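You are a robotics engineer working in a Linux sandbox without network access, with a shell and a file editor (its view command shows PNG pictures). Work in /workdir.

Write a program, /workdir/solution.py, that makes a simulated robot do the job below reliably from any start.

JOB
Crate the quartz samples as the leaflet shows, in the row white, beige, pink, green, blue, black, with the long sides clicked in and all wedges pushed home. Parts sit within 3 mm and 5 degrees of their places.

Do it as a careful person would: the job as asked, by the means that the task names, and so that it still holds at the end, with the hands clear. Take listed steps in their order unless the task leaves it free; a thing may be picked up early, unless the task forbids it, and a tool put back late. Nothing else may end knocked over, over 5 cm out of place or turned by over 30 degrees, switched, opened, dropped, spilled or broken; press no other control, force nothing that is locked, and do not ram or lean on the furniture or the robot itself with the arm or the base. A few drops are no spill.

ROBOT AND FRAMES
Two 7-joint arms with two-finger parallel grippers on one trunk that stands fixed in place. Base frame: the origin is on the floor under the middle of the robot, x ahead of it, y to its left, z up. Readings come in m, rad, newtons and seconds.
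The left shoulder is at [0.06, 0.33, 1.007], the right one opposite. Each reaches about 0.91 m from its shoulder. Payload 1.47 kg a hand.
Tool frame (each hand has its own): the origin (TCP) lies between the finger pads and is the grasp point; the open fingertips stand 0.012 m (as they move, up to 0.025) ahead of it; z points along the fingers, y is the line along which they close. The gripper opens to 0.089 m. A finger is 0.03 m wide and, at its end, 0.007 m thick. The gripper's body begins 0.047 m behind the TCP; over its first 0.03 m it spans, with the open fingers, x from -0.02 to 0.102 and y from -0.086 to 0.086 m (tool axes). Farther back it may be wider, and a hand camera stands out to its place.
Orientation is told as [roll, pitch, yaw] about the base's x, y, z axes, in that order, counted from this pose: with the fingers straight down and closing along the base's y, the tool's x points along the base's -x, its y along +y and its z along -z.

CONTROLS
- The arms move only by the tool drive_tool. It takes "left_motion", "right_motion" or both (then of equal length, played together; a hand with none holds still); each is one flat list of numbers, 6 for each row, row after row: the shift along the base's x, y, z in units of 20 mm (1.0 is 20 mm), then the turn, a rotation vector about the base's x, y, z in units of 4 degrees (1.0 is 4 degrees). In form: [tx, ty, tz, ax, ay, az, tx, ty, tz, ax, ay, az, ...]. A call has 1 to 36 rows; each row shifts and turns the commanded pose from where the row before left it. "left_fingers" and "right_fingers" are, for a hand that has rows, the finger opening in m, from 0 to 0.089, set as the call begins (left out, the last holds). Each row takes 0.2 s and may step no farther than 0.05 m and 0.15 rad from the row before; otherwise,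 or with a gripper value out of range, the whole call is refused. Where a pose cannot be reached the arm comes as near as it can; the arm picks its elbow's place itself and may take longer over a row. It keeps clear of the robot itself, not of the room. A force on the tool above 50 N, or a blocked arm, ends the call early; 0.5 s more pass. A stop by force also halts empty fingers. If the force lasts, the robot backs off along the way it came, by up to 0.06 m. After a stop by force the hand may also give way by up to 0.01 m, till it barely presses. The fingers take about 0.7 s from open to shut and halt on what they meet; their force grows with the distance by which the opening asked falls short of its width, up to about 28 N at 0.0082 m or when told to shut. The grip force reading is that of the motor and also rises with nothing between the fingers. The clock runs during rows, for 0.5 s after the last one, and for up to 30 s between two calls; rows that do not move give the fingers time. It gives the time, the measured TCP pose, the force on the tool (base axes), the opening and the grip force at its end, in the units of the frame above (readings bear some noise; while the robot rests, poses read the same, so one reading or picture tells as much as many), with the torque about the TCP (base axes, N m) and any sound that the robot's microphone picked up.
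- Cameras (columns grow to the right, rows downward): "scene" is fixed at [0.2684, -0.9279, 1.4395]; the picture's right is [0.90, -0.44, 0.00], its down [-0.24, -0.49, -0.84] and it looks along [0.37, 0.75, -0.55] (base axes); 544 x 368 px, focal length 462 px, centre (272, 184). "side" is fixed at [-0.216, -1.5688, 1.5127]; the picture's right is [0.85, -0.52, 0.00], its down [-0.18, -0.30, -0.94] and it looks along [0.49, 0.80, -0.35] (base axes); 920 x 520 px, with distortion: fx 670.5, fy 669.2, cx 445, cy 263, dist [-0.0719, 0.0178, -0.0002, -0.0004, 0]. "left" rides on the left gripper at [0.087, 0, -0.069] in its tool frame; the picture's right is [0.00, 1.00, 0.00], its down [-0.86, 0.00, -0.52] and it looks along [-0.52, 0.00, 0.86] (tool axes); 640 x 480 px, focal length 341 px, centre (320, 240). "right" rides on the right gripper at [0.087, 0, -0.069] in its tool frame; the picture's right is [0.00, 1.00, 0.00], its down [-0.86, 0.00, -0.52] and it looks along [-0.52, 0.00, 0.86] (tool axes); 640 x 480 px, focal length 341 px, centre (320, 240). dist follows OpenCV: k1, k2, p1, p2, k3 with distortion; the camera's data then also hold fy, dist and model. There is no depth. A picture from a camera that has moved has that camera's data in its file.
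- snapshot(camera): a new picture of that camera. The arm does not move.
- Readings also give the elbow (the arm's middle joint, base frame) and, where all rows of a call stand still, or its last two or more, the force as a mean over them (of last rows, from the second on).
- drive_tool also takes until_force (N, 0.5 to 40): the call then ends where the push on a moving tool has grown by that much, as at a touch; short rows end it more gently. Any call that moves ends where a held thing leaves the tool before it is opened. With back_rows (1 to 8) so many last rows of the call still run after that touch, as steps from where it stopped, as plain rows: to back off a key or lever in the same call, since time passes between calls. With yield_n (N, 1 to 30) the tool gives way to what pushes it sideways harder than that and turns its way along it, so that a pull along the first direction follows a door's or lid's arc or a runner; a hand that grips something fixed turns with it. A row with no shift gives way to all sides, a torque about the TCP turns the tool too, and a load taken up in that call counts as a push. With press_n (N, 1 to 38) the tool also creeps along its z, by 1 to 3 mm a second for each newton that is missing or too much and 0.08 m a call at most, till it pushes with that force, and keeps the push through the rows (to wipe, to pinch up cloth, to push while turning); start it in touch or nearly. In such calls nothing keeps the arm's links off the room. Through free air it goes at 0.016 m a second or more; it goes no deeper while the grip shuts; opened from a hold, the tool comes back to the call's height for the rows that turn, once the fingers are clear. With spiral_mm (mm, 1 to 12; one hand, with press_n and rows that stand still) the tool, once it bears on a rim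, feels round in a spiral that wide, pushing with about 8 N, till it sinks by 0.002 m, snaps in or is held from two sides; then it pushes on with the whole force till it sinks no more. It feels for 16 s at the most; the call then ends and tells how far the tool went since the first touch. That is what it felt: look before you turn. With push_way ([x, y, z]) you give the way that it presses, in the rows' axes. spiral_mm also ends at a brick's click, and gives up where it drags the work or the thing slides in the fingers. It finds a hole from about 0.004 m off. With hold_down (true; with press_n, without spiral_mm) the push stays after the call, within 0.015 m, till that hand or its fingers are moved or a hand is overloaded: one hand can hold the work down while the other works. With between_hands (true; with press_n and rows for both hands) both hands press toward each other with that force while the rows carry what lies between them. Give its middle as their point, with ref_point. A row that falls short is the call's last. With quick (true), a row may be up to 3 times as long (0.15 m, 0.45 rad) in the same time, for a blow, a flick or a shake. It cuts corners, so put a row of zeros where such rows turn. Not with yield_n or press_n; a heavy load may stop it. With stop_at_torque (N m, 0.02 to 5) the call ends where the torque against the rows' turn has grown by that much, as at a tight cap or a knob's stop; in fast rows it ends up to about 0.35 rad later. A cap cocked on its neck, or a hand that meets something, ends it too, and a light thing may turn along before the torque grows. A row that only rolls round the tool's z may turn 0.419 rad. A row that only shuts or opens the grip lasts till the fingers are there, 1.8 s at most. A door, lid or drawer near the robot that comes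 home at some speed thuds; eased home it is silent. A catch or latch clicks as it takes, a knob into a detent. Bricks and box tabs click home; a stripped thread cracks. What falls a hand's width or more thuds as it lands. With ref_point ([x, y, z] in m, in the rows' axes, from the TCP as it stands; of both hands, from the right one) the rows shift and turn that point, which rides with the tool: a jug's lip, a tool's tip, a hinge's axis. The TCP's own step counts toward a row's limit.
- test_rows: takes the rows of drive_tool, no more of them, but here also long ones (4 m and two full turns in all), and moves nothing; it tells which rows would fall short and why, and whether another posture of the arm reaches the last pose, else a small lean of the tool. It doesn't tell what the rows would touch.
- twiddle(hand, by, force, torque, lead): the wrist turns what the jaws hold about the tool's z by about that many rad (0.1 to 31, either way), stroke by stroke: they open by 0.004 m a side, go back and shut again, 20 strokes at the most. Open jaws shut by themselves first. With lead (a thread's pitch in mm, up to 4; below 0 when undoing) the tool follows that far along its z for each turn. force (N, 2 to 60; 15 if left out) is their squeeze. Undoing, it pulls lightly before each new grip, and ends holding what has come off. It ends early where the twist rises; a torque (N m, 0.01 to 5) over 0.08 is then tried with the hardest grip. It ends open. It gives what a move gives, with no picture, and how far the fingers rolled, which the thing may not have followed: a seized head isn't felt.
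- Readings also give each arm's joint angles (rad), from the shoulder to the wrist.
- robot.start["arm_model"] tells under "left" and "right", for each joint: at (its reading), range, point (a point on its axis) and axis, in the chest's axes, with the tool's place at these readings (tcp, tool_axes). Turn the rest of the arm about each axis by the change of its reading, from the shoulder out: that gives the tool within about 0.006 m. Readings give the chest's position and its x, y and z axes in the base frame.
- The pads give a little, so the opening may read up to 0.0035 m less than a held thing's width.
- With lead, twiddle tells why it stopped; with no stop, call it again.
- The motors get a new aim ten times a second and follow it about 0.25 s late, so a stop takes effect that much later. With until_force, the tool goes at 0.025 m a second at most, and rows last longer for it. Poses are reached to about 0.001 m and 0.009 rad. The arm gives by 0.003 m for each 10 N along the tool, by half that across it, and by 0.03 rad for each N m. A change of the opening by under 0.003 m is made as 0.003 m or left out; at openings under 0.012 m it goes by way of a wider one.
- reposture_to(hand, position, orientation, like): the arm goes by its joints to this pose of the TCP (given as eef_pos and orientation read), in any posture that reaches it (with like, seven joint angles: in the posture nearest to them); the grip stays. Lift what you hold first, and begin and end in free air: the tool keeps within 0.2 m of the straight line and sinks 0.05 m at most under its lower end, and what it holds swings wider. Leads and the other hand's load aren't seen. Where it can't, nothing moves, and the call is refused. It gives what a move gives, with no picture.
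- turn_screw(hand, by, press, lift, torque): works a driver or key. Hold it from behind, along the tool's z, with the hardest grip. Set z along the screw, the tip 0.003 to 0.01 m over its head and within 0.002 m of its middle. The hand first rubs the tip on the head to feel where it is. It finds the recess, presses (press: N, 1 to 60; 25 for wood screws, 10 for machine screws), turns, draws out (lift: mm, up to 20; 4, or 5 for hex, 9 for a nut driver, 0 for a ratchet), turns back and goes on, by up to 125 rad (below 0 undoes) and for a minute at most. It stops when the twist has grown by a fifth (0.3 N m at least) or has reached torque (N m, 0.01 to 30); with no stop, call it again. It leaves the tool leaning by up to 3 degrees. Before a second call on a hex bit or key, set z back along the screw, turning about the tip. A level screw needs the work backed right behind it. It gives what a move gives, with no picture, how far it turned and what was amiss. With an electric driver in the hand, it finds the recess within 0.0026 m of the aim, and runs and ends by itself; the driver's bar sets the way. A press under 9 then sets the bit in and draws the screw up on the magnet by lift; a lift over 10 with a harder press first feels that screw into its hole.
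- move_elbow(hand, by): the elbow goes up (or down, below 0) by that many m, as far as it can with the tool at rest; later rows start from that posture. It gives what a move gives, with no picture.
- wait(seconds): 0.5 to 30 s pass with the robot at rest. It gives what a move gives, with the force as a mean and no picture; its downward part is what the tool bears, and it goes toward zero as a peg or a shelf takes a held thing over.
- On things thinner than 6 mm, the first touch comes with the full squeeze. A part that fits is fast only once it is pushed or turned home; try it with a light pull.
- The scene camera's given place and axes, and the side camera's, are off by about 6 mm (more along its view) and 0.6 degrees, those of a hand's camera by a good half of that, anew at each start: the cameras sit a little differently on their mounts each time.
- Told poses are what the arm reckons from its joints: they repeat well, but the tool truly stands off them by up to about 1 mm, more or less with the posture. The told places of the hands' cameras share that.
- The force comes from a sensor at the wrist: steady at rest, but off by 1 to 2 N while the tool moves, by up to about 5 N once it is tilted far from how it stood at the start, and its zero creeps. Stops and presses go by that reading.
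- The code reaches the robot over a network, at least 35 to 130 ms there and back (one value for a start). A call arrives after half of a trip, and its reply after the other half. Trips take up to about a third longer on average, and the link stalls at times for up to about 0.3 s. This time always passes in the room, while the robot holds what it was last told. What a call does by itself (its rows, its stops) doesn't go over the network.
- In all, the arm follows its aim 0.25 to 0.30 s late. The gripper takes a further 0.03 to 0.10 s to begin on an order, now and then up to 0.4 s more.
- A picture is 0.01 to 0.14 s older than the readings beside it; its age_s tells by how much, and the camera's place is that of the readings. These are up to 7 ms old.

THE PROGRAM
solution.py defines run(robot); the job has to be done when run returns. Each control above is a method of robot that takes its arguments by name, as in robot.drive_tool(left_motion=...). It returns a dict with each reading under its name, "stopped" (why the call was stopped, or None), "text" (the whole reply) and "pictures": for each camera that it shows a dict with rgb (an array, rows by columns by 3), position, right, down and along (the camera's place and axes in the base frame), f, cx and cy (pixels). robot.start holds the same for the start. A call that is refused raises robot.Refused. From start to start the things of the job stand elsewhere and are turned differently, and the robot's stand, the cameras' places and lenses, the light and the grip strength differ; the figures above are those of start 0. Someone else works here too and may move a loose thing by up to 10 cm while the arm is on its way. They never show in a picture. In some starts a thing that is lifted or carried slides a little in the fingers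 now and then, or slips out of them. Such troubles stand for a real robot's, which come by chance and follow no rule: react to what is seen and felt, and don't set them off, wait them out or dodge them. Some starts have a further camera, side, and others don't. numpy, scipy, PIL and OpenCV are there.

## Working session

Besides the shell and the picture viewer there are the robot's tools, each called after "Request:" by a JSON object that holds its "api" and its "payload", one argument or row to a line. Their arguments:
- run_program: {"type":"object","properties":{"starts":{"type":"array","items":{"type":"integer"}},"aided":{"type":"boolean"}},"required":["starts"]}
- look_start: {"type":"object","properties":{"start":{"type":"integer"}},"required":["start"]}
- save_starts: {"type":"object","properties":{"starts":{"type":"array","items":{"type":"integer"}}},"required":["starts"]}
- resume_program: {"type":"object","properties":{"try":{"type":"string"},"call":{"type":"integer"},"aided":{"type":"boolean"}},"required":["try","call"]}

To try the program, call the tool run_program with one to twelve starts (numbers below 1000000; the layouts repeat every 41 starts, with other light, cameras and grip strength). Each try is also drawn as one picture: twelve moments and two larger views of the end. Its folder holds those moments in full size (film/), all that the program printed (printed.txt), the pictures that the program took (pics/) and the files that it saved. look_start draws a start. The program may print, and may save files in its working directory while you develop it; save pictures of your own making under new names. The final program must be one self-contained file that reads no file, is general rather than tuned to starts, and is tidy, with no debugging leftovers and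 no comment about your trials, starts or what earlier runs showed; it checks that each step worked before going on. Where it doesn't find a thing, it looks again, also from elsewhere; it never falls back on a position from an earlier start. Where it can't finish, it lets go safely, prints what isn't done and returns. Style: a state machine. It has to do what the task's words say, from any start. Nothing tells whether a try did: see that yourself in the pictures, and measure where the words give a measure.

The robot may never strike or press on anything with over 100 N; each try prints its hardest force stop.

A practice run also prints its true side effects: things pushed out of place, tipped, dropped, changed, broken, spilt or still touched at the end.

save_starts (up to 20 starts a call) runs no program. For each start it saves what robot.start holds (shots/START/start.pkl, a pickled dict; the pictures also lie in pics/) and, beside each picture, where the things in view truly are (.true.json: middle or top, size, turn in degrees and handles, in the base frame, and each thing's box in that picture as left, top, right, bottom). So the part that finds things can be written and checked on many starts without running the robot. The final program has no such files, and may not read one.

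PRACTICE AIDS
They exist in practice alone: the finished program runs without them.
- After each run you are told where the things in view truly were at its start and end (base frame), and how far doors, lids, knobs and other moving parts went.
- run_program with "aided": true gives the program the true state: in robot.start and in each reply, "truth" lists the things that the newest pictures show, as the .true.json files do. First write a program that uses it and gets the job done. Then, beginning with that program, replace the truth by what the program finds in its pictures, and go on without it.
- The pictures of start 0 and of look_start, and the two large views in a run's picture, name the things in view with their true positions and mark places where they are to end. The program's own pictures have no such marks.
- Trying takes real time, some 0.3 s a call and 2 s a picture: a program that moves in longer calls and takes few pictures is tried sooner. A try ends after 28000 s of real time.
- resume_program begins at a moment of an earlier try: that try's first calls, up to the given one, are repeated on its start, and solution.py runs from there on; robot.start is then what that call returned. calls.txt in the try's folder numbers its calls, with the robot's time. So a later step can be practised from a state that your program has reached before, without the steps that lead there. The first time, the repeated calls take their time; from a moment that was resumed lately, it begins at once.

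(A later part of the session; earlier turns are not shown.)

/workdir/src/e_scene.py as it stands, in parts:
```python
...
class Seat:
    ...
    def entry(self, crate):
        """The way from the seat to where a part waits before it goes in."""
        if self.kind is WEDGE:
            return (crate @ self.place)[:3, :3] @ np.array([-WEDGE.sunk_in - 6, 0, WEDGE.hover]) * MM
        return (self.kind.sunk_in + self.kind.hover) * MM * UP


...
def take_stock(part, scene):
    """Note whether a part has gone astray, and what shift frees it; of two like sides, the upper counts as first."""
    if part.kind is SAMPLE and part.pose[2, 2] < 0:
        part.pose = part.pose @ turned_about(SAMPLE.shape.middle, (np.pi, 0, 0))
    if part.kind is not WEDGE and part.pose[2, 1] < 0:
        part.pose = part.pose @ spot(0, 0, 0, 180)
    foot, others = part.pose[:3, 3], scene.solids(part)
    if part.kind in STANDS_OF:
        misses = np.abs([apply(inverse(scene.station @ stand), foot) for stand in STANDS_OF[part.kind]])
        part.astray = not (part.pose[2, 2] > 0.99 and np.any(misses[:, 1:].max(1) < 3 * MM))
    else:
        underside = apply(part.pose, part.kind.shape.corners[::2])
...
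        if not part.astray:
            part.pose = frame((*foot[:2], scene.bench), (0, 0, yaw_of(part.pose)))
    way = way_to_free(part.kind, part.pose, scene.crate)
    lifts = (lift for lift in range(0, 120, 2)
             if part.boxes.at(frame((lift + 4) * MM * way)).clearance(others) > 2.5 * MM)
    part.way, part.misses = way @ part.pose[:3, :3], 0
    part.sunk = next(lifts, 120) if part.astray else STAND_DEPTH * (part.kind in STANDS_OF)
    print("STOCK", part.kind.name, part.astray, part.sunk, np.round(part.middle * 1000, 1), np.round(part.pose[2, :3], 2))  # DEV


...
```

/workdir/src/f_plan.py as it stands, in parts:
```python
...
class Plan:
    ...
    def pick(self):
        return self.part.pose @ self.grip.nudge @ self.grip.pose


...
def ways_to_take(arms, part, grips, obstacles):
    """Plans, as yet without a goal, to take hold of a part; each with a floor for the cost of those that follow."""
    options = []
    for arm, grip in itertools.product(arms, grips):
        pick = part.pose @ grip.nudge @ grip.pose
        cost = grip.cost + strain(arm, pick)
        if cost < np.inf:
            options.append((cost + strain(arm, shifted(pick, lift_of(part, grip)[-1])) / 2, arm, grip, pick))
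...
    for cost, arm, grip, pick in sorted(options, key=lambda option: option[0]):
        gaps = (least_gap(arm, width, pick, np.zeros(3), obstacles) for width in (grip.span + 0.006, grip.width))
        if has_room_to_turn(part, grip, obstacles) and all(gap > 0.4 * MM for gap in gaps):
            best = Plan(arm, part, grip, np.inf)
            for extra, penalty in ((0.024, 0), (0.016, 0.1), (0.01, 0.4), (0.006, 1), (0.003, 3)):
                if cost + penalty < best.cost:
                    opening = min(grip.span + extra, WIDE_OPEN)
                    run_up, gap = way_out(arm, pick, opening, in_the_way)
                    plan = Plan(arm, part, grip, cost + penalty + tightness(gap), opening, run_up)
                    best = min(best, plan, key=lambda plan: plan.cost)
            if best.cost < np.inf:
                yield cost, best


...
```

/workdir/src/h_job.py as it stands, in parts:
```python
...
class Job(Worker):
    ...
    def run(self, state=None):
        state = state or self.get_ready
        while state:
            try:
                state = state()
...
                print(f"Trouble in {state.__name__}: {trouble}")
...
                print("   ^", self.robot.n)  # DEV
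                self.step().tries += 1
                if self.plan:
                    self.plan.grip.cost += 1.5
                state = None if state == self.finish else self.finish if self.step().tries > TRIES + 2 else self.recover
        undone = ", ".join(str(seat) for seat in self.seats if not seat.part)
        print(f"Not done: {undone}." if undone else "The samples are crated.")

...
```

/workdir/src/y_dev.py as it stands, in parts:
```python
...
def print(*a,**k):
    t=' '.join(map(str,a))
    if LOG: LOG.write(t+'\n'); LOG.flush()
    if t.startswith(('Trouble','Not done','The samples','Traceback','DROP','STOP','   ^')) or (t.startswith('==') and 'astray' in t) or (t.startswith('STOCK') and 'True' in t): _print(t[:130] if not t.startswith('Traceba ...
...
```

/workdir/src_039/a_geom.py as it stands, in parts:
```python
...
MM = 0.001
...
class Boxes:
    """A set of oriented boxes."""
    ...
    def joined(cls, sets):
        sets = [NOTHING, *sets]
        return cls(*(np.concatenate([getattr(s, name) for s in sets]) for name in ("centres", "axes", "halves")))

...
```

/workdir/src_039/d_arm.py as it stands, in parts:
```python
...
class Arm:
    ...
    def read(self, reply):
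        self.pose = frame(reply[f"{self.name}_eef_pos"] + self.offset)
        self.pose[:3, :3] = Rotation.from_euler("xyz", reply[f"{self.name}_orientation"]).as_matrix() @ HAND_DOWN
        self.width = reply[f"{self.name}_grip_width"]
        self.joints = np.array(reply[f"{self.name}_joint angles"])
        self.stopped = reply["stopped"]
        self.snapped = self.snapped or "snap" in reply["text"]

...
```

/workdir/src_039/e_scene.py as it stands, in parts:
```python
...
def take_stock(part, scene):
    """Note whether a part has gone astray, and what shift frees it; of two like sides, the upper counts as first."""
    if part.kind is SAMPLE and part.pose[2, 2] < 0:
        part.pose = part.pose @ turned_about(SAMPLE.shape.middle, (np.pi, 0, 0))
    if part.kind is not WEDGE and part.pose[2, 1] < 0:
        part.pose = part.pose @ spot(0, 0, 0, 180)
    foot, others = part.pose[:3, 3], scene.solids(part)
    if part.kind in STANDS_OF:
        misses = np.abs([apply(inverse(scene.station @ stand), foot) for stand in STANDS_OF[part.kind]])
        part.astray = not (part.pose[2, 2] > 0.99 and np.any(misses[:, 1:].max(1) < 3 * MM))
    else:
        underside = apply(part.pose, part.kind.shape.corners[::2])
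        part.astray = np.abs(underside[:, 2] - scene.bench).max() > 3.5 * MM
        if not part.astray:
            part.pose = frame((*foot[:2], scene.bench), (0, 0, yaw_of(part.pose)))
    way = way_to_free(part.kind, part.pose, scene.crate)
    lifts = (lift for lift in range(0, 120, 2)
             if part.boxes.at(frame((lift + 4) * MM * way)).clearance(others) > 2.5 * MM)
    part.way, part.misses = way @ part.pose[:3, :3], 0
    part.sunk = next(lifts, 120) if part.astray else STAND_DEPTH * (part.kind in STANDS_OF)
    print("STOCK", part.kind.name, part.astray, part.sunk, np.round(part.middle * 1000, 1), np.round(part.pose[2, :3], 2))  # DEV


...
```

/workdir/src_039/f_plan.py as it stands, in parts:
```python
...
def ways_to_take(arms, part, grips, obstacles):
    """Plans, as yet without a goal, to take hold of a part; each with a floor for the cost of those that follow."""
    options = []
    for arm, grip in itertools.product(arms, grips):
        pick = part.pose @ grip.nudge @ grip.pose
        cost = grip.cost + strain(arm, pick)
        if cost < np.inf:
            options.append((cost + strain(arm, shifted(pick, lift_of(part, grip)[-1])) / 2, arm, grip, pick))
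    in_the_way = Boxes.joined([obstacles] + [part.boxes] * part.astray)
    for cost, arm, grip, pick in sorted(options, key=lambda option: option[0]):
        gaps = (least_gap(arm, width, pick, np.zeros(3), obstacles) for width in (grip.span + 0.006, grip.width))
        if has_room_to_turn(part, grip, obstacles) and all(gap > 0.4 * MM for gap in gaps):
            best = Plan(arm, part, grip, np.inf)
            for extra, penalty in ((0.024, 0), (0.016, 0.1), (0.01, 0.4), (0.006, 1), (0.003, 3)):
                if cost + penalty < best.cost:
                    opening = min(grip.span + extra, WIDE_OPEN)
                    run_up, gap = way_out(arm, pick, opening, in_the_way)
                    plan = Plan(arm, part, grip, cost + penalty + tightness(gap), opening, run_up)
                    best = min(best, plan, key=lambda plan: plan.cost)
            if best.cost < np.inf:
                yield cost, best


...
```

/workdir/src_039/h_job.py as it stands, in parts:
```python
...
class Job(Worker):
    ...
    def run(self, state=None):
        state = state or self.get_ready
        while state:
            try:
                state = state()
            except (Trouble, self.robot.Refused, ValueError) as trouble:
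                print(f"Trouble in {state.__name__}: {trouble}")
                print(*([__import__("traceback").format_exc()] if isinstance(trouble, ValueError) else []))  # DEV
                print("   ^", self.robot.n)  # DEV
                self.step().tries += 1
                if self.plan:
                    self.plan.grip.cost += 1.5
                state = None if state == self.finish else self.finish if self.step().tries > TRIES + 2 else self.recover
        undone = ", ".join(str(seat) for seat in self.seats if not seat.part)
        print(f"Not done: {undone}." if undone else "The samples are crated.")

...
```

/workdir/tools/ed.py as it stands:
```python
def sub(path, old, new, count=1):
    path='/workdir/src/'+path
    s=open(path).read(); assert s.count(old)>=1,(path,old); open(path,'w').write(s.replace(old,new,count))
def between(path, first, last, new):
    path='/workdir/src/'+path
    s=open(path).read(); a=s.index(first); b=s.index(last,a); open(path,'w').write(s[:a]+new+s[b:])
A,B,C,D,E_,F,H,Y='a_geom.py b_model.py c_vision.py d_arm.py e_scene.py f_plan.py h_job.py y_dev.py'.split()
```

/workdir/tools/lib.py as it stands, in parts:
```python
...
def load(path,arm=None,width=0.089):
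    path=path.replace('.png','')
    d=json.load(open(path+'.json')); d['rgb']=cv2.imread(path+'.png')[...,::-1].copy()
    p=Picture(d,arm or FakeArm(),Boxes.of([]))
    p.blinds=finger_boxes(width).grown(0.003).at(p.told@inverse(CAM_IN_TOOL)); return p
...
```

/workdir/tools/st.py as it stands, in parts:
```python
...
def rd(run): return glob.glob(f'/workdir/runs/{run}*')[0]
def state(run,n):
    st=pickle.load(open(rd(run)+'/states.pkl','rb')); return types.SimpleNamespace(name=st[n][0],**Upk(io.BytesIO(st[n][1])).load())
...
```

```bash
cd /workdir; cat > /tmp/e4.py <<'E'
exec(open('/workdir/tools/ed.py').read()); G='g_rescue.py'
sub(F,"    in_the_way = Boxes.joined([obstacles] + [part.boxes] * part.astray)\n",
      "    in_the_way = Boxes.joined([obstacles, part.boxes]) if part.astray else obstacles\n")
sub(E_,"part.astray = np.abs(underside[:, 2] - scene.bench).max() > 3.5 * MM","part.astray = bool(np.abs(underside[:, 2] - scene.bench).max() > 3.5 * MM)")
sub(H,"except (Trouble, self.robot.Refused, ValueError) as trouble:","except Exception as trouble:    # whatever went wrong, the hands have to end up free")
sub(H,'''print(*([__import__("traceback").format_exc()] if isinstance(trouble, ValueError) else []))  # DEV''',
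'''print(*([] if isinstance(trouble, Trouble) else ["Traceback " + __import__("traceback").format_exc()[-330:]]))  # DEV''')
E
python3 /tmp/e4.py; grep -n "\] \* \|\] \*[a-z(]" src/[a-h]_*.py | grep -v "MM\|DEG" | cut -c1-170
cat > tools/t23.py <<'E'
exec(open('/workdir/tools/st.py').read())
def desc(pl):
    if not pl: return 'NONE'
    g=pl.grip; z=pl.pick[:3,2]
    what='shove %s'%(-pl.entry[:2]*1000).round() if not g.width else 'take' if pl.goal is None else 'seat' if pl.seat else 'hand z%.2f'%(pl.goal[2,3]) if pl.handing else 'up' if pl.goal[2,2]>0.9 else 'lay'
    return f"{what} {pl.arm.name[0]} w{g.width*1000:.0f} z{z.round(2)} c{pl.cost:.1f}"
for run in sys.argv[1:]:
    st=pickle.load(open(rd(run)+'/states.pkl','rb')); n=list(st)[-1]; J=state(run,n); sc=J.scene
    P,th=None,None
    job=Job.__new__(Job); job.__dict__.update(J.__dict__)
    print(run,n,J.name,flush=True)
    if J.name=='search': print('   (ended after a search; state predates its result)'); continue
    t=time.time(); nxt=getattr(job,J.name)(); print('   ->',nxt.__name__,desc(job.plan),round(time.time()-t),flush=True)
E
python3 tools/t23.py 039_start314 039_start306 039_start325 039_start345 039_start359 2>&1 | tail -20
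```

```text
src/b_model.py:40:    area = np.sum(loop[:, 0] * np.roll(loop[:, 1], -1) - loop[:, 1] * np.roll(loop[:, 0], -1))
src/c_vision.py:114:    grid = pixels[:, None] + offsets[:, None] * normals[:, None]
src/c_vision.py:167:            pull = np.c_[normals, -(normals * local[:, :2]).sum(1) / local[:, 2]] * picture.focal / local[:, 2:]
src/c_vision.py:233:            seen.append((picture, BASE.points[index][good], (pixels + miss[:, None] * normals)[good], normals[good]))
src/c_vision.py:320:        depths = (normals[j] @ (second.eye - first.eye))[:, None] / ((rays[i] * normals[j, None]).sum(2) + 1e-12)
src/c_vision.py:321:        ends = first.eye + depths[..., None] * rays[i]
src/c_vision.py:327:        ends = ends[:, :1] + shares[..., None] * (ends[:, 1:] - ends[:, :1])
src/c_vision.py:330:    points = ends[:, :1] + np.linspace(0.05, 0.95, 7)[:, None] * (ends[:, 1:] - ends[:, :1])
src/c_vision.py:335:        along = np.abs((picture.line_map[rows, columns] * unit(pixels[:, -1:] - pixels[:, :1])).sum(2))
src/d_arm.py:60:            rows += [np.r_[shift, turn] / count] * count
src/d_arm.py:61:        return self.play(rows + [np.zeros(6)] * rest, **options)
src/e_scene.py:41:        where = ["far"] * int(x > 0) + ["near"] * int(x < 0) + ["left"] * int(y > 0) + ["right"] * int(y < 0)
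src/g_rescue.py:125:        return (np.mean((takings + [12] * 6)[:6]) + 60 * far - 100 * moved.boxes.clearance(things)
src/h_job.py:49:        if not arm.follow([arm.pose] * 2 * narrow + poses, rest=1, fingers=fingers if narrow else None):
src/h_job.py:339:        arm.grasp = plan.grip.pose @ frame(miss[:3] * (1, 0, 1), miss[3:] * (0, 1, 0))
src/h_job.py:435:        part.pose, part.fetched = shifted(plan.goal, (part.pose - plan.goal)[:3, 3] * (1, 1, 0)), not part.astray
039_start314 50 clear_the_way
   -> approach up r w18 z[ 0.66  0.06 -0.75] c5.2 12
039_start306 64 rescue
   -> approach hand z0.86 l w15 z[ 0.49 -0.42 -0.76] c9.7 7
039_start325 63 inspect
   -> clear_the_way up l w22 z[ 0.7  -0.32 -0.64] c6.7 0
039_start345 57 inspect
   -> clear_the_way up l w18 z[ 0.62 -0.45 -0.64] c4.1 0
039_start359 460 choose
   -> approach seat l w18 z[-0.07  0.12 -0.99] c0.9 1
```

```bash
cd /workdir; ls; ls src tools; cat tools/build.sh; wc -l src/*
```

```text
pics
runs
shots
solution.py
src
src_022
src_035
src_037
src_038
src_039
start0
tools
view
src:
a_geom.py
b_model.py
c_vision.py
d_arm.py
e_scene.py
f_plan.py
g_rescue.py
h_job.py
y_dev.py
z_always.py
z_drop.py
z_exp1.py
z_exp2.py
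z_one.py
z_run.py

tools:
base.py
build.sh
cal8_left.npy
calib0.py
calib1.py
cam.py
ed.py
lg.sh
lib.py
mont.py
pics.py
st.py
stats.py
t1.py
t10.py
t11.py
t12.py
t13.py
t14.py
t15.py
t16.py
t17.py
t18.py
t19.py
t2.py
t20.py
t21.py
t22.py
t23.py
t3.py
t4.py
t5.py
t6.py
t7.py
truth.py
#!/bin/bash
# usage: build.sh [tail [run call]]
cd /workdir
if [ -z "$1" ]; then cat src/[a-x]_*.py | grep -v '# DEV$' | cat -s > solution.py
else cat src/[a-x]_*.py src/y_dev.py src/$1.py > solution.py; fi
if [ -n "$2" ]; then python3 - $2 $3 >> solution.py <<'PY'
import pickle,sys,zlib,base64
st=pickle.load(open(f'/workdir/runs/{sys.argv[1]}/states.pkl','rb')); n=int(sys.argv[2])
print("STATE='"+base64.b64encode(zlib.compress(pickle.dumps((n,*st[n])))).decode()+"'")
print('resume at',n,st[n][0],file=sys.stderr)
PY
fi
if [ -n "$4" ]; then echo "FIRST=\"$4\"" >> solution.py; fi
python3 -c "import ast;ast.parse(open('/workdir/solution.py').read())"; wc -l solution.py
   159 src/a_geom.py
   297 src/b_model.py
   441 src/c_vision.py
   251 src/d_arm.py
   333 src/e_scene.py
   284 src/f_plan.py
   136 src/g_rescue.py
   658 src/h_job.py
   104 src/y_dev.py
     3 src/z_always.py
    20 src/z_drop.py
    25 src/z_exp1.py
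    69 src/z_exp2.py
     9 src/z_one.py
     2 src/z_run.py
  2791 total
```

```bash
cd /workdir; tools/build.sh z_run; cat src/h_job.py
```

```text
2665 solution.py

# --------------------------------------------------------------------------
# Moving about and looking
# --------------------------------------------------------------------------

class Trouble(Exception):
    """A step did not work."""


class NoWay(Trouble):
    """There is no free way to a pose; nothing has moved."""


class Worker:
    """Both arms, their cameras, and the scene that they move in."""

    def __init__(self, robot):
        self.robot = robot
        self.arms = left, right = Arm(robot, "left"), Arm(robot, "right")
        left.partner, right.partner = right, left
        self.scene = None

    def picture(self, arm, data):
        blinds = [finger_boxes(arm.width).grown(2 * MM).at(arm.pose), arm.partner.boxes()]
        return Picture(data, arm, Boxes.joined(blinds))

    def look(self, arm):
        picture = self.picture(arm, self.robot.snapshot(camera=arm.name)["pictures"][arm.name])
        arm.agree_with(picture)
        return picture

    def obstacles(self, arm):
        return Boxes.joined([self.scene.obstacles(arm.held), arm.partner.boxes().grown(0.02)])

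    def route(self, arm, goal, width, rounds):
        """A free way for the hand and for what it holds, even if that slides down on the way."""
        hand = [hand_boxes(round(width, 3))]
        for sag in (0, arm.held.kind.hover * MM - Router.MARGIN) if arm.held else ():
            hand.append(arm.held.kind.shape.boxes.at(inverse(arm.pose) @ shifted(arm.held_pose(), -sag * UP)))
        return Router(arm, Boxes.joined(hand), self.obstacles(arm), arm.pose, goal).find(rounds)

    def travel(self, arm, goal, fingers=None, rounds=400):
        """Go to a pose; the fingers narrow before the hand leaves, and widen when it has arrived."""
        arm.raise_elbow()
        narrow = fingers is not None and bool(fingers < arm.width - 3 * MM)
        poses = self.route(arm, goal, fingers if narrow else arm.width, rounds)
        if poses is None:
            raise NoWay("there is no free way")
        if not arm.follow([arm.pose] * 2 * narrow + poses, rest=1, fingers=fingers if narrow else None):
            raise Trouble(f"stopped on the way: {arm.stopped}")
        arm.fell_short = not arm.is_at(goal, 6 * MM)
        if arm.fell_short:
            raise Trouble("the arm fell short")
        if fingers is not None and fingers > arm.width + 2 * MM:
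            arm.rest(2, fingers=fingers)

    def straighten(self, arm):
        """Rise clear of things and take up the easy posture again."""
        arm.fell_short = False
        arm.nudge(np.r_[0.04 * unit(arm.shoulder - arm.pose[:3, 3])[:2], max(1.1 - arm.pose[2, 3], 0)], pace=0.015)
        arm.reposture(shifted(arm.parking, 0.08 * UP))

    def park(self, arm):
        if not arm.is_at(arm.parking, 0.03):
            self.travel(arm, arm.parking)
        if arm.is_twisted():
            arm.reposture(arm.parking)

    def take_turn(self, arm):
        """Get the other arm out of the way, unless it holds something out, and this one into a good posture."""
        if not arm.partner.held:
            self.park(arm.partner)
        if arm.is_twisted():
            self.park(arm)

    def views(self, arm, target, distances, asides=(0, -22, 22)):
        """Free tool poses from which the arm's camera sees a target, the steepest and easiest first."""
        obstacles, solids = self.obstacles(arm), self.scene.solids().grown(-2 * MM)
        views = [view for view in viewpoints(arm, target, distances, asides)
                 if arm.boxes(view, hand_boxes(WIDE_OPEN)).clearance(obstacles) > 0.012]
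        return sorted(views, key=lambda view: slope_of_view(view, target) + 0.3 * abs(arm.roll(view))
                      + solids.hide((view @ CAMERA_IN_TOOL)[:3, 3], target[None], 0.02)[0])

    def look_at(self, target, distances, count=1, arm=None):
        """Pictures of a target from as different sides as the nearer arm can manage."""
        arm = arm or min(self.arms, key=lambda arm: np.linalg.norm(arm.shoulder - target))
        self.take_turn(arm)
        views = self.views(arm, target, distances)
        views = views[:1] + [view for view in views[1:] if slope_of_view(view, target) < 42 * DEG]
        chosen = views[:1]
        for _ in range(min(count, len(views)) - 1):
            chosen.append(max(views, key=lambda view: min(np.linalg.norm(view[:3, :3] - c[:3, :3]) for c in chosen)))
        pictures = []
        for view in sorted(chosen, key=lambda view: arm.roll(view) * np.sign(-arm.roll(arm.pose))):
            with contextlib.suppress(NoWay):
                self.travel(arm, view, WIDE_OPEN)
                pictures.append(self.look(arm))
        return pictures

    def look_across(self, holder):
        """A picture, face on, of what one hand holds, by the other hand; none if that can't get there."""
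        arm, part = holder.partner, holder.held
        points = apply(part.pose, part.kind.shape.points)
        screens = Boxes.joined([self.scene.solids(part), holder.boxes()])

        def worth(view):
            eye = (view @ CAMERA_IN_TOOL)[:3, 3]
            facing = min(abs(unit(eye - part.middle) @ holder.pose[:3, 1]), 0.8)
            return facing * np.mean(~screens.hide(eye, points)) / np.linalg.norm(eye - part.middle) ** 0.5

        views = self.views(arm, part.middle, (0.22, 0.28, 0.35), (0, -22, 22, -45, 45))
        for view in sorted(views, key=worth, reverse=True)[:6]:
            with contextlib.suppress(NoWay):
                self.travel(arm, view, WIDE_OPEN, 30)
                break
        else:
            return []
        picture = self.look(arm)
        self.park(arm)
        return [picture]

    def move_crate(self, pose):
        self.scene.move_crate(pose)

    def follow_crate(self, pictures):
        """Bring the crate's pose up to date; tell whether the pictures leave it without doubt."""
        fit = self.scene.fit_crate(pictures)
        self.debug("crate", pictures, None, self.scene.crate, fit)  # DEV
        if fit.count > 60 and fit.share > 0.42:
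            self.move_crate(fit.pose)
        return fit.count <= 60 or fit.share > 0.42

    def line_up(self, picture):
        """Take out the small difference between the hands' cameras, so that a picture agrees on where the crate is."""
        fit = self.scene.fit_crate([picture])
        self.debug("crate across", [picture], None, self.scene.crate, fit)  # DEV
        if fit.count > 60 and fit.share > 0.42:
            if distance_between(fit.pose, self.scene.crate) < 3.5 * MM:
                picture.told = self.scene.crate @ inverse(fit.pose) @ picture.told
            else:
                self.move_crate(fit.pose)

    def refit(self, part, pictures, slack, spans=(10, 6, 4, 2.5, 1.5, 1.5), pivot=None):
        fit = fit_edges(part.kind.shape, part.pose, pictures, self.scene.solids(part), slack, spans, pivot)
        self.debug("part", pictures, part, part.pose, fit)  # DEV
        return fit

    def debug(self, *args):  # DEV
        pass  # DEV


# --------------------------------------------------------------------------
# The job, as a state machine: each state does its step and returns the next state
# --------------------------------------------------------------------------

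SURVEY = [((-70, 160), (140, 130), (120, 430), (-70, 450)), ((-70, -140), (150, -130), (20, -430))]
WHOLE_BENCH = (0, 0, 0.34, 0.64)
TRIES = 12                 # for each seat
PECKS = [(0, 0), (0, 0.7), (0, -0.7), (1, 0), (-1, 0), (0, 1.5), (0, -1.5),    # mm along and across a seat
         (0.9, 0.9), (-0.9, -0.9), (0.9, -0.9), (-0.9, 0.9), (2.4, 0), (-2.4, 0)]
WEDGE_WAY = [(-WEDGE.sunk_in - 3, 2.5, 0.004), (-18, 0.8, 0.003),               # mm along and above a seat, and pace
             (-4, 0.2, 0.003), (3.5, 0, 0.001)]


class Job(Worker):
    def __init__(self, robot):
        super().__init__(robot)
        self.seats = leaflet_steps()
        self.plan = None
        self.pictures = []
        self.last_seen = None      # where to begin a search
        self.searches = 0
        self.shaken = False        # something has gone wrong since the crate was last looked over

    def waiting(self):
        """The seats that are next in the leaflet's order and take like parts."""
        seats = [seat for seat in self.seats if not seat.part]
        return [seat for seat in seats if (seat.kind, seat.colour) == (seats[0].kind, seats[0].colour)]

    def step(self):
        """The seat against which troubles count."""
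        return (self.waiting() or self.seats[-1:])[0]

    def run(self, state=None):
        state = state or self.get_ready
        while state:
            try:
                state = state()
            except Exception as trouble:    # whatever went wrong, the hands have to end up free
                print(f"Trouble in {state.__name__}: {trouble}")
                print(*([] if isinstance(trouble, Trouble) else ["Traceback " + __import__("traceback").format_exc()[-330:]]))  # DEV
                print("   ^", self.robot.n)  # DEV
                self.step().tries += 1
                if self.plan:
                    self.plan.grip.cost += 1.5
                state = None if state == self.finish else self.finish if self.step().tries > TRIES + 2 else self.recover
        undone = ", ".join(str(seat) for seat in self.seats if not seat.part)
        print(f"Not done: {undone}." if undone else "The samples are crated.")

    # ---- getting to know the bench

    def get_ready(self):
        """Find the base in the first pictures, or else from above the bench."""
        station = find_base([self.picture(arm, self.robot.start["pictures"][arm.name]) for arm in self.arms])
        for arm in self.arms:
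            arm.reposture(arm.parking)
        near, _, right, left, top = BASE_REGION
        for y in (0, left / 2, right / 2):
            if station is None:
                self.scene = Scene(frame((near + 0.25, y, top)), np.eye(4), [])
                station = find_base(self.look_at(self.scene.at(50, 0, 0), (0.36, 0.42), 2))
        self.scene = None if station is None else Scene(station, station, [])
        if not self.scene:
            raise Trouble("the base doesn't show")
        return self.calibrate

    def calibrate(self):
        """Find how each camera sits on its mount, and make both arms agree on where the base is."""
        scene, stations, self.pictures = self.scene, [], []
        for arm, spots in zip(self.arms, SURVEY):
            pictures = self.look_at(scene.at(0, 0, 0), (0.23, 0.29), 5, arm)
            stations.append(calibrate(arm, pictures, scene.station))
            if stations[-1] is None:
                raise Trouble("the base doesn't show well enough")
            scene.station = scene.crate = stations[0]
            shift = stations[0][:3, 3] - stations[-1][:3, 3] - arm.bias
            arm.bias = arm.bias + shift
            arm.shift_readings(shift)
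            for x, y in spots:
                pictures += self.look_at(scene.at(x, y, BENCH_Z), (0.36, 0.42), 1, arm)
            self.pictures += pictures
        return self.survey

    def survey(self):
        scene, pictures = self.scene, self.pictures
        scene.leaflet = find_leaflet(pictures, scene.station)
        find_laid_out(scene, pictures, scene.region(*WHOLE_BENCH))
        name_colours(scene, pictures)
        scene.surveyed, self.pictures = True, []
        return self.search if any(map(scene.missing, KIT)) else self.go_on()

    def clear_the_way(self):
        """Bring nearer now what would be out of reach, or hemmed in, once the crate stands."""
        for kind in FETCHING_HOLDS:
            later = self.scene.foreseen(self.seats, kind)
            seats = [seat for seat in self.seats if seat.kind is kind]
            parts = [part for part in self.scene.parts if part.kind is kind]
            plans = [plan for plan in match_up(later, self.arms, parts, seats) if plan.cost < AWKWARD]
            parts = [part for part in parts if all(plan.part is not part for plan in plans)]
            for part, seat in zip(parts, [seat for seat in seats if all(plan.seat is not seat for plan in plans)]):
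                self.plan = None if part.fetched else plan_fetching(self.scene, later, self.arms, part, seat)
                if self.plan:
                    return self.approach
        return self.choose

    # ---- one part after the other

    def go_on(self):
        if self.step().tries >= TRIES:
            return self.finish
        if self.last_seen is not None or 0 < self.searches < 3:
            return self.search
        if any(part.astray for part in self.scene.parts):
            return self.rescue
        if self.shaken or not self.waiting():
            return self.inspect
        return self.choose if self.seats[0].part else self.clear_the_way

    def choose(self):
        """Plan the leaflet's next step."""
        seats = self.waiting()
        parts = [part for part in self.scene.parts if not part.seated and seats[0].takes(part)]
        if not parts:
            return self.search
        plans = match_up(self.scene, self.arms, parts, seats)
        if not plans and seats[0].kind in FETCHING_HOLDS:
            plans = (plan_fetching(self.scene, self.scene, self.arms, part, seats[0]) for part in parts)
        self.plan = next(filter(None, plans), None)
        if not self.plan:
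            parts[0].astray = True
            return self.rescue
        return self.approach

    def approach(self):
        """Bring the hand close to the part and see exactly where it is; from above as well, if its ends don't show."""
        plan = self.plan
        arm, part = plan.arm, plan.part
        self.take_turn(arm)
        self.travel(arm, shifted(plan.pick, plan.run_up), plan.opening)
        pictures = [self.look(arm)]
        fit = self.refit(part, pictures, slack_of(part, 4, 4))
        if fit.share > 0.4 and not (fit.is_sure(0) or part.astray):
            pictures += self.look_at(part.middle, (0.22, 0.28), 2, arm)
            self.travel(arm, shifted(plan.pick, plan.run_up), plan.opening)
            fit = self.refit(part, pictures, slack_of(part, 4, 4))
        if part.sunk and not part.astray and fit.share < 0.6:
            fit = fit_along(part.kind.shape, part.pose, pictures, self.scene.solids(part), slack_of(part, 3, 3))
        will_do = fit.share > 0.4 and (part.sought or part.astray)
        if will_do or fit.is_sure(0.45 if part.sunk or part.kind is LID else 0.6):
            part.pose = fit.pose
        elif arm.partner.held:
            self.check_hold(arm.partner)
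        elif not (part.astray and fit.count < 12):
            self.lose(part)
            raise Trouble(f"the {part.kind.name} isn't seen where it was")
        part.sought = False
        return self.grip if plan.grip.width else self.shove

    def close_in(self):
        """Bring the fingers gently to their place at the part."""
        plan = self.plan
        arm, start = plan.arm, shifted(plan.pick, plan.run_up)
< truncated lines 314-339 >
..., arm.width, False
        arm.grasp = plan.grip.pose @ frame(miss[:3] * (1, 0, 1), miss[3:] * (0, 1, 0))
        if giver.held:
            self.let_go(giver, giver.width + 0.012)
            part.pose = arm.held_pose()
            self.park(giver)
        elif not arm.follow([shifted(taken, shift) for shift in lift_of(part, plan.grip)], pace=0.005, until_force=20):
            self.check_hold(arm)
            arm.follow([taken], pace=0.005, until_force=30)
            self.back_off(f"the {part.kind.name} doesn't come free")
        part.sunk, part.misses = 0, 0
        return self.carry

    def move_crate(self, pose):
        if self.plan and self.plan.seat:
            change = pose @ inverse(self.scene.crate)
            self.plan.goal, self.plan.entry = change @ self.plan.goal, change[:3, :3] @ self.plan.entry
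        super().move_crate(pose)

    def see_hold(self, arm, in_doubt=False):
        """Look where the crate is and how the part sits in the hand.

        A hand's own camera sees its part edge on; if that may have slid, the other hand has a look.
        """
        self.check_hold(arm)
        part, pictures = arm.held, [self.look(arm)]
        part.pose = arm.held_pose()
        self.follow_crate(pictures)

        def fits(margin):
            kept, slid = fit_in_hand(part.kind, part.pose, arm.grasp, pictures, self.scene.solids(part))
            apart = distance_between(kept.pose @ arm.grasp, slid.pose @ arm.grasp)
            return (slid, True) if apart > margin and slid.share > kept.share + 0.06 else (kept, False)

        fit, has_slid = fits(1.8 * MM)
        in_doubt = in_doubt or globals().get("ALWAYS")  # DEV
        if in_doubt or has_slid or fit.share < 0.4:
            pictures = self.look_across(arm) + pictures
            if len(pictures) == 1:
                return
            self.line_up(pictures[0])
            fit, has_slid = fits(1.3 * MM)
            print("   SLID" if has_slid else "      kept", self.robot.n, self.plan.seat)  # DEV
        self.debug("part", pictures, part, part.pose, fit)  # DEV
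        if fit.share > 0.4:
            part.pose, arm.grasp = fit.pose, inverse(fit.pose) @ arm.pose

    def carry(self):
        """Bring the part before its place."""
        plan = self.plan
        arm, part = plan.arm, plan.part
        self.travel(arm, shifted(plan.goal, plan.entry) @ arm.grasp)
        if plan.seat or part.astray:
            self.see_hold(arm, in_doubt=part.astray)
        if plan.handing:
            return self.hand_over
        if np.linalg.norm(step_between(arm.held_pose(), shifted(plan.goal, plan.entry))[0]) > 15 * MM:
            self.travel(arm, shifted(plan.goal, plan.entry) @ arm.grasp)
        return self.put_down if not plan.seat else self.push_in if part.kind is WEDGE else self.lower

    def level_axes(self):
        """Along the place, across it and up."""
        return frame(rotvec=(0, 0, yaw_of(self.plan.goal)))[:3, :3]

    def hold_at(self, along, across, height):
        """The tool's pose with the held part so many mm off its place."""
        return shifted(self.plan.goal, self.level_axes() @ (along, across, height) * MM) @ self.plan.arm.grasp

    def off_place(self):
        """By how many mm the held part is off its place: along, across and above it."""
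        arm = self.plan.arm
        self.check_hold(arm)
        print("   at", np.round(offset_from(self.plan.goal, arm.held_pose()) / np.repeat([MM, DEG], 3), 1))  # DEV
        return step_between(self.plan.goal, arm.held_pose())[0] @ self.level_axes() / MM

    def sink(self, enough):
        """Lower the part to within so many mm of its place; where it bears on a rim, lift it and try a little aside."""
        arm, kind = self.plan.arm, self.plan.part.kind
        rim = self.plan.entry[2] / MM - kind.hover
        for aside in PECKS:
            arm.follow([self.hold_at(*aside, rim + 8), self.hold_at(*aside, -4)], pace=0.004, until_force=6)
            if self.off_place()[2] > enough and aside in PECKS[::7]:
                self.see_hold(arm, in_doubt=True)
            height = self.off_place()[2]
            if height <= enough:
                return
            print("peck", self.robot.n, self.plan.seat, round(height, 1))  # DEV
            rim = min(rim, height)
            arm.nudge(8 * MM * UP, pace=0.004)
        raise Trouble(f"the {kind.name} doesn't go in")

    def put_down(self):
        """Set the part down on the bench, or in a stand."""
        plan = self.plan
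        part = plan.part
        self.sink(8)
        self.let_go(plan.arm, min(plan.grip.span + 0.01, plan.opening))
        part.pose, part.fetched = shifted(plan.goal, (part.pose - plan.goal)[:3, 3] * (1, 1, 0)), not part.astray
        take_stock(part, self.scene)
        fit = self.refit(part, [self.look(plan.arm)], slack_of(part, 8, 15))
        if fit.share > 0.4:
            part.pose = fit.pose
        return self.go_on()

    def lower(self):
        self.sink(self.plan.part.kind.proud)
        return self.click_in if self.plan.part.kind is SIDE else self.release

    def click_in(self):
        """Press a long side down harder and harder, till it is heard to snap in."""
        arm = self.plan.arm
        for force in (16, 24, 31, 38, 38):
            if not arm.snapped:
                arm.rest(6, press_n=force, yield_n=2, push_way=[0, 0, -1])
                self.off_place()  # DEV
        arm.rest(4, press_n=2, yield_n=2, push_way=[0, 0, -1])
        if not arm.snapped:
            raise Trouble(f"the {self.plan.seat} doesn't click in")
        return self.release

    def push_in(self):
        """Slide a wedge through its lug till its head meets the lug; more would only shove the crate."""
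        arm = self.plan.arm
        for _ in range(3):
            for along, height, pace in WEDGE_WAY:
                if not arm.follow([self.hold_at(along, 0, height)], pace=pace, until_force=6):
                    break
            if abs(self.off_place()[0]) > 1.5:
                self.see_hold(arm, in_doubt=True)
            if self.off_place()[0] > -1.5:
                return self.release
            self.withdraw()
        raise Trouble(f"the {self.plan.seat} doesn't go home")

    def let_go(self, arm, opening):
        """Open the fingers and back away from the part."""
        part = arm.held
        part.pose, arm.held = arm.held_pose(), None
        arm.rest(3, fingers=opening)
        obstacles = [self.scene.obstacles(None if part.astray else part), arm.partner.boxes()]
        way = way_out(arm, arm.pose, opening, Boxes.joined(obstacles))[0]
        arm.nudge(0.03 * UP if way is None else way, pace=0.012, rest=1)

    def release(self):
        plan = self.plan
        self.let_go(plan.arm, plan.grip.width + 0.006)
        plan.part.pose, plan.part.seated, plan.part.astray = plan.goal, True, False
        plan.seat.part = plan.part
        return self.check

    def sits_well(self, part, pictures, within=2.3 * MM):
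        fit = self.refit(part, pictures, (3, 1, 1, 1, 1, 2), (8, 5, 3, 2, 1.5, 1.5))
        middle = frame(part.kind.shape.middle)
        miss = offset_from(part.pose @ middle, fit.pose @ middle)
        return (fit.is_sure(0.4) and np.linalg.norm(miss[:3]) < within and miss[2] < 1.4 * MM
                and np.linalg.norm(miss[3:]) < 4 * DEG)

    def check(self):
        """See that the part sits in its place, from above as well if the first picture leaves a doubt."""
        arm, seat = self.plan.arm, self.plan.seat
        pictures = [self.look(arm)]
        if not (self.follow_crate(pictures) and self.sits_well(seat.part, pictures)):
            print("second look", self.robot.n, seat)  # DEV
            pictures = self.look_at(seat.part.middle, (0.22, 0.28), 2, arm)
            self.follow_crate(pictures)
            if seat.kind is not SIDE and not self.sits_well(seat.part, pictures):
                self.unseat(seat, pictures)
        self.searches = 0
        return self.go_on()

    def inspect(self):
        """Look over the loose parts that lie open in the crate: after a trouble, and at the end."""
        filled = [seat for seat in self.seats if seat.part and seat.kind in (SAMPLE, BATTEN, LID, WEDGE)]
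        seats = [seat for seat in filled if seat.kind is filled[-1].kind]
        if seats:
            pictures = self.look_at(np.mean([seat.part.middle for seat in seats], 0), (0.22, 0.28), 3)
            self.follow_crate(pictures)
            for seat in seats:
                if not self.sits_well(seat.part, pictures, 2.8 * MM):
                    self.unseat(seat, pictures)
        self.shaken = False
        return self.go_on() if self.waiting() else self.finish

    # ---- when things go wrong

    def check_hold(self, arm):
        if arm.has_dropped():
            raise Trouble(f"the {arm.held.kind.name} has left the fingers")

    def lose(self, part):
        self.scene.parts.remove(part)
        self.last_seen = part.middle

    def unseat(self, seat, pictures):
        """Find where a part that is off its place sits, so that it can be taken up again."""
        part, seat.part = seat.part, None
        fit = fit_along(part.kind.shape, part.pose, pictures, self.scene.solids(part), (3, 2, 3, 2, 2, 4))
        part.pose, part.seated = fit.pose, False
        take_stock(part, self.scene)
        if not fit.is_sure():
            self.lose(part)
        raise Trouble(f"the {seat} isn't in its place")

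    def recover(self):
        """Get the hands free, so that the step can be tried anew."""
        if not (self.scene and self.scene.surveyed):
            return self.calibrate if self.scene else self.get_ready
        self.shaken = True
        for arm in self.arms:
            if arm.held and arm.has_dropped():
                arm.held.pose = arm.held_pose()
                self.lose(arm.held)
                arm.held = None
                arm.nudge(0.06 * UP, pace=0.012, until_force=10)
            if arm.held and arm is self.plan.arm:
                self.withdraw()
            if arm.fell_short:
                self.straighten(arm)
        return self.put_away if any(arm.held for arm in self.arms) else self.go_on()

    def withdraw(self):
        """Draw the held part out of its seat, if it is there."""
        plan = self.plan
        along, across, height = self.off_place()
        back, _, up = plan.entry @ self.level_axes() / MM
        if back - 8 < along < 8 and abs(across) < 8 and -8 < height < up:
            plan.arm.follow([self.hold_at(min(along, back), across, z) for z in (height, up)], pace=0.008)

    def put_away(self):
        """Find a place for a part that a hand holds and can't seat."""
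        arm = next(arm for arm in self.arms if arm.held)
        part, width = arm.held, arm.width + 2 * MM
        part.pose, part.astray = arm.held_pose(), True
        self.park(arm.partner)
        self.see_hold(arm, in_doubt=True)
        holding = Plan(arm, part, Grip(arm.grasp, width, 0, np.eye(4), width), 0, width + 0.006)
        plan = easiest([(0, holding)], ways_on(self.scene, self.arms, part, []))
        if not plan:
            raise Trouble(f"there is no place for the {part.kind.name}")
        self.plan = plan
        return self.carry

    def search(self):
        """Look for what has gone astray: round where it was last seen, else all over the bench."""
        scene = self.scene
        self.searches += 1
        if self.searches > 5:
            return self.finish
        distances = ((0.36, 0.44), (0.27, 0.33))[self.searches % 2]
        if self.last_seen is not None:
            x, y, z = apply(inverse(scene.station), self.last_seen) / MM
            target, region = scene.at(x, y, (z + 2 * BENCH_Z) / 3), scene.region(x, y, 0.22, 0.22)
            near, far = sorted(self.arms, key=lambda arm: np.linalg.norm(arm.shoulder - target))
            pictures = self.look_at(target, distances, 4, near) + self.look_at(target, distances, 2, far)
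        else:
            pictures = [picture for arm, spots in zip(self.arms, SURVEY) for x, y in spots
                        for picture in self.look_at(scene.at(x, y, BENCH_Z), distances, 2, arm)]
            region = scene.region(*WHOLE_BENCH)
        self.follow_crate(pictures)
        forget_moved(scene, pictures)
        for kind in filter(scene.missing, KIT):
            seats = [seat for seat in self.seats if not seat.part]
            find_anywhere(kind, scene, pictures, region, seats, FOUND - 0.02 * (self.searches - 1))
        name_colours(scene, pictures)
        if not any(map(scene.missing, KIT)):
            self.searches = 0
        if self.searches != 1:
            self.last_seen = None
        return self.go_on()

    def seats_for(self, part):
        return [seat for seat in self.waiting() if seat.takes(part)]

    def rescue(self):
        """Plan how a part that has fallen is taken up again, or else shoved to where it can be."""
        scene = self.scene
        part = next(part for part in scene.parts if part.astray)
        self.step().tries += 1
        self.plan = (part.misses > 1 and plan_shoving(scene, self.arms, part)
                     or plan_rescue(scene, self.arms, part, self.seats_for(part))
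                     or plan_shoving(scene, self.arms, part))
        if not self.plan:
            self.lose(part)
            raise Trouble(f"there is no way to take up the {part.kind.name}")
        return self.approach

    def hand_over(self):
        """Plan how the other hand takes the part that is held out."""
        giver, part = self.plan.arm, self.plan.part
        obstacles = Boxes.joined([self.scene.obstacles(part), giver.boxes().grown(HANDS_APART - 3 * MM)])
        takings = list(ways_to_take([giver.partner], part, upright_grips(part.kind), obstacles))
        plan = easiest(takings, upright_aims(self.scene, part, self.seats_for(part)))
        if not plan:
            raise Trouble(f"the other hand can't take the {part.kind.name}")
        self.plan = plan
        return self.approach

    def shove(self):
        """Push a part along with the fingertips; it is then looked for anew."""
        plan = self.plan
        arm, back = plan.arm, unit(plan.entry)
        arm.rest(3, fingers=0)
        self.close_in()
        arm.nudge(-plan.entry - 5 * MM * back, pace=0.005, until_force=6)
        plan.part.pose = arm.pose @ inverse(plan.grip.pose)
        self.lose(plan.part)
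        arm.follow([shifted(arm.pose, 6 * MM * back + share * plan.run_up) for share in (0, 1.5)], pace=0.01)
        return self.search

    def finish(self):
        """Set down what a hand may still hold, and take the hands away."""
        for arm in self.arms:
            if arm.held:
                arm.nudge((self.scene.bench - arm.pose[2, 3]) * UP, pace=0.005, until_force=3)
                self.let_go(arm, arm.width + 0.01)
        for arm in self.arms if self.scene else ():
            self.park(arm)


def run(robot):
    Job(robot).run()
```

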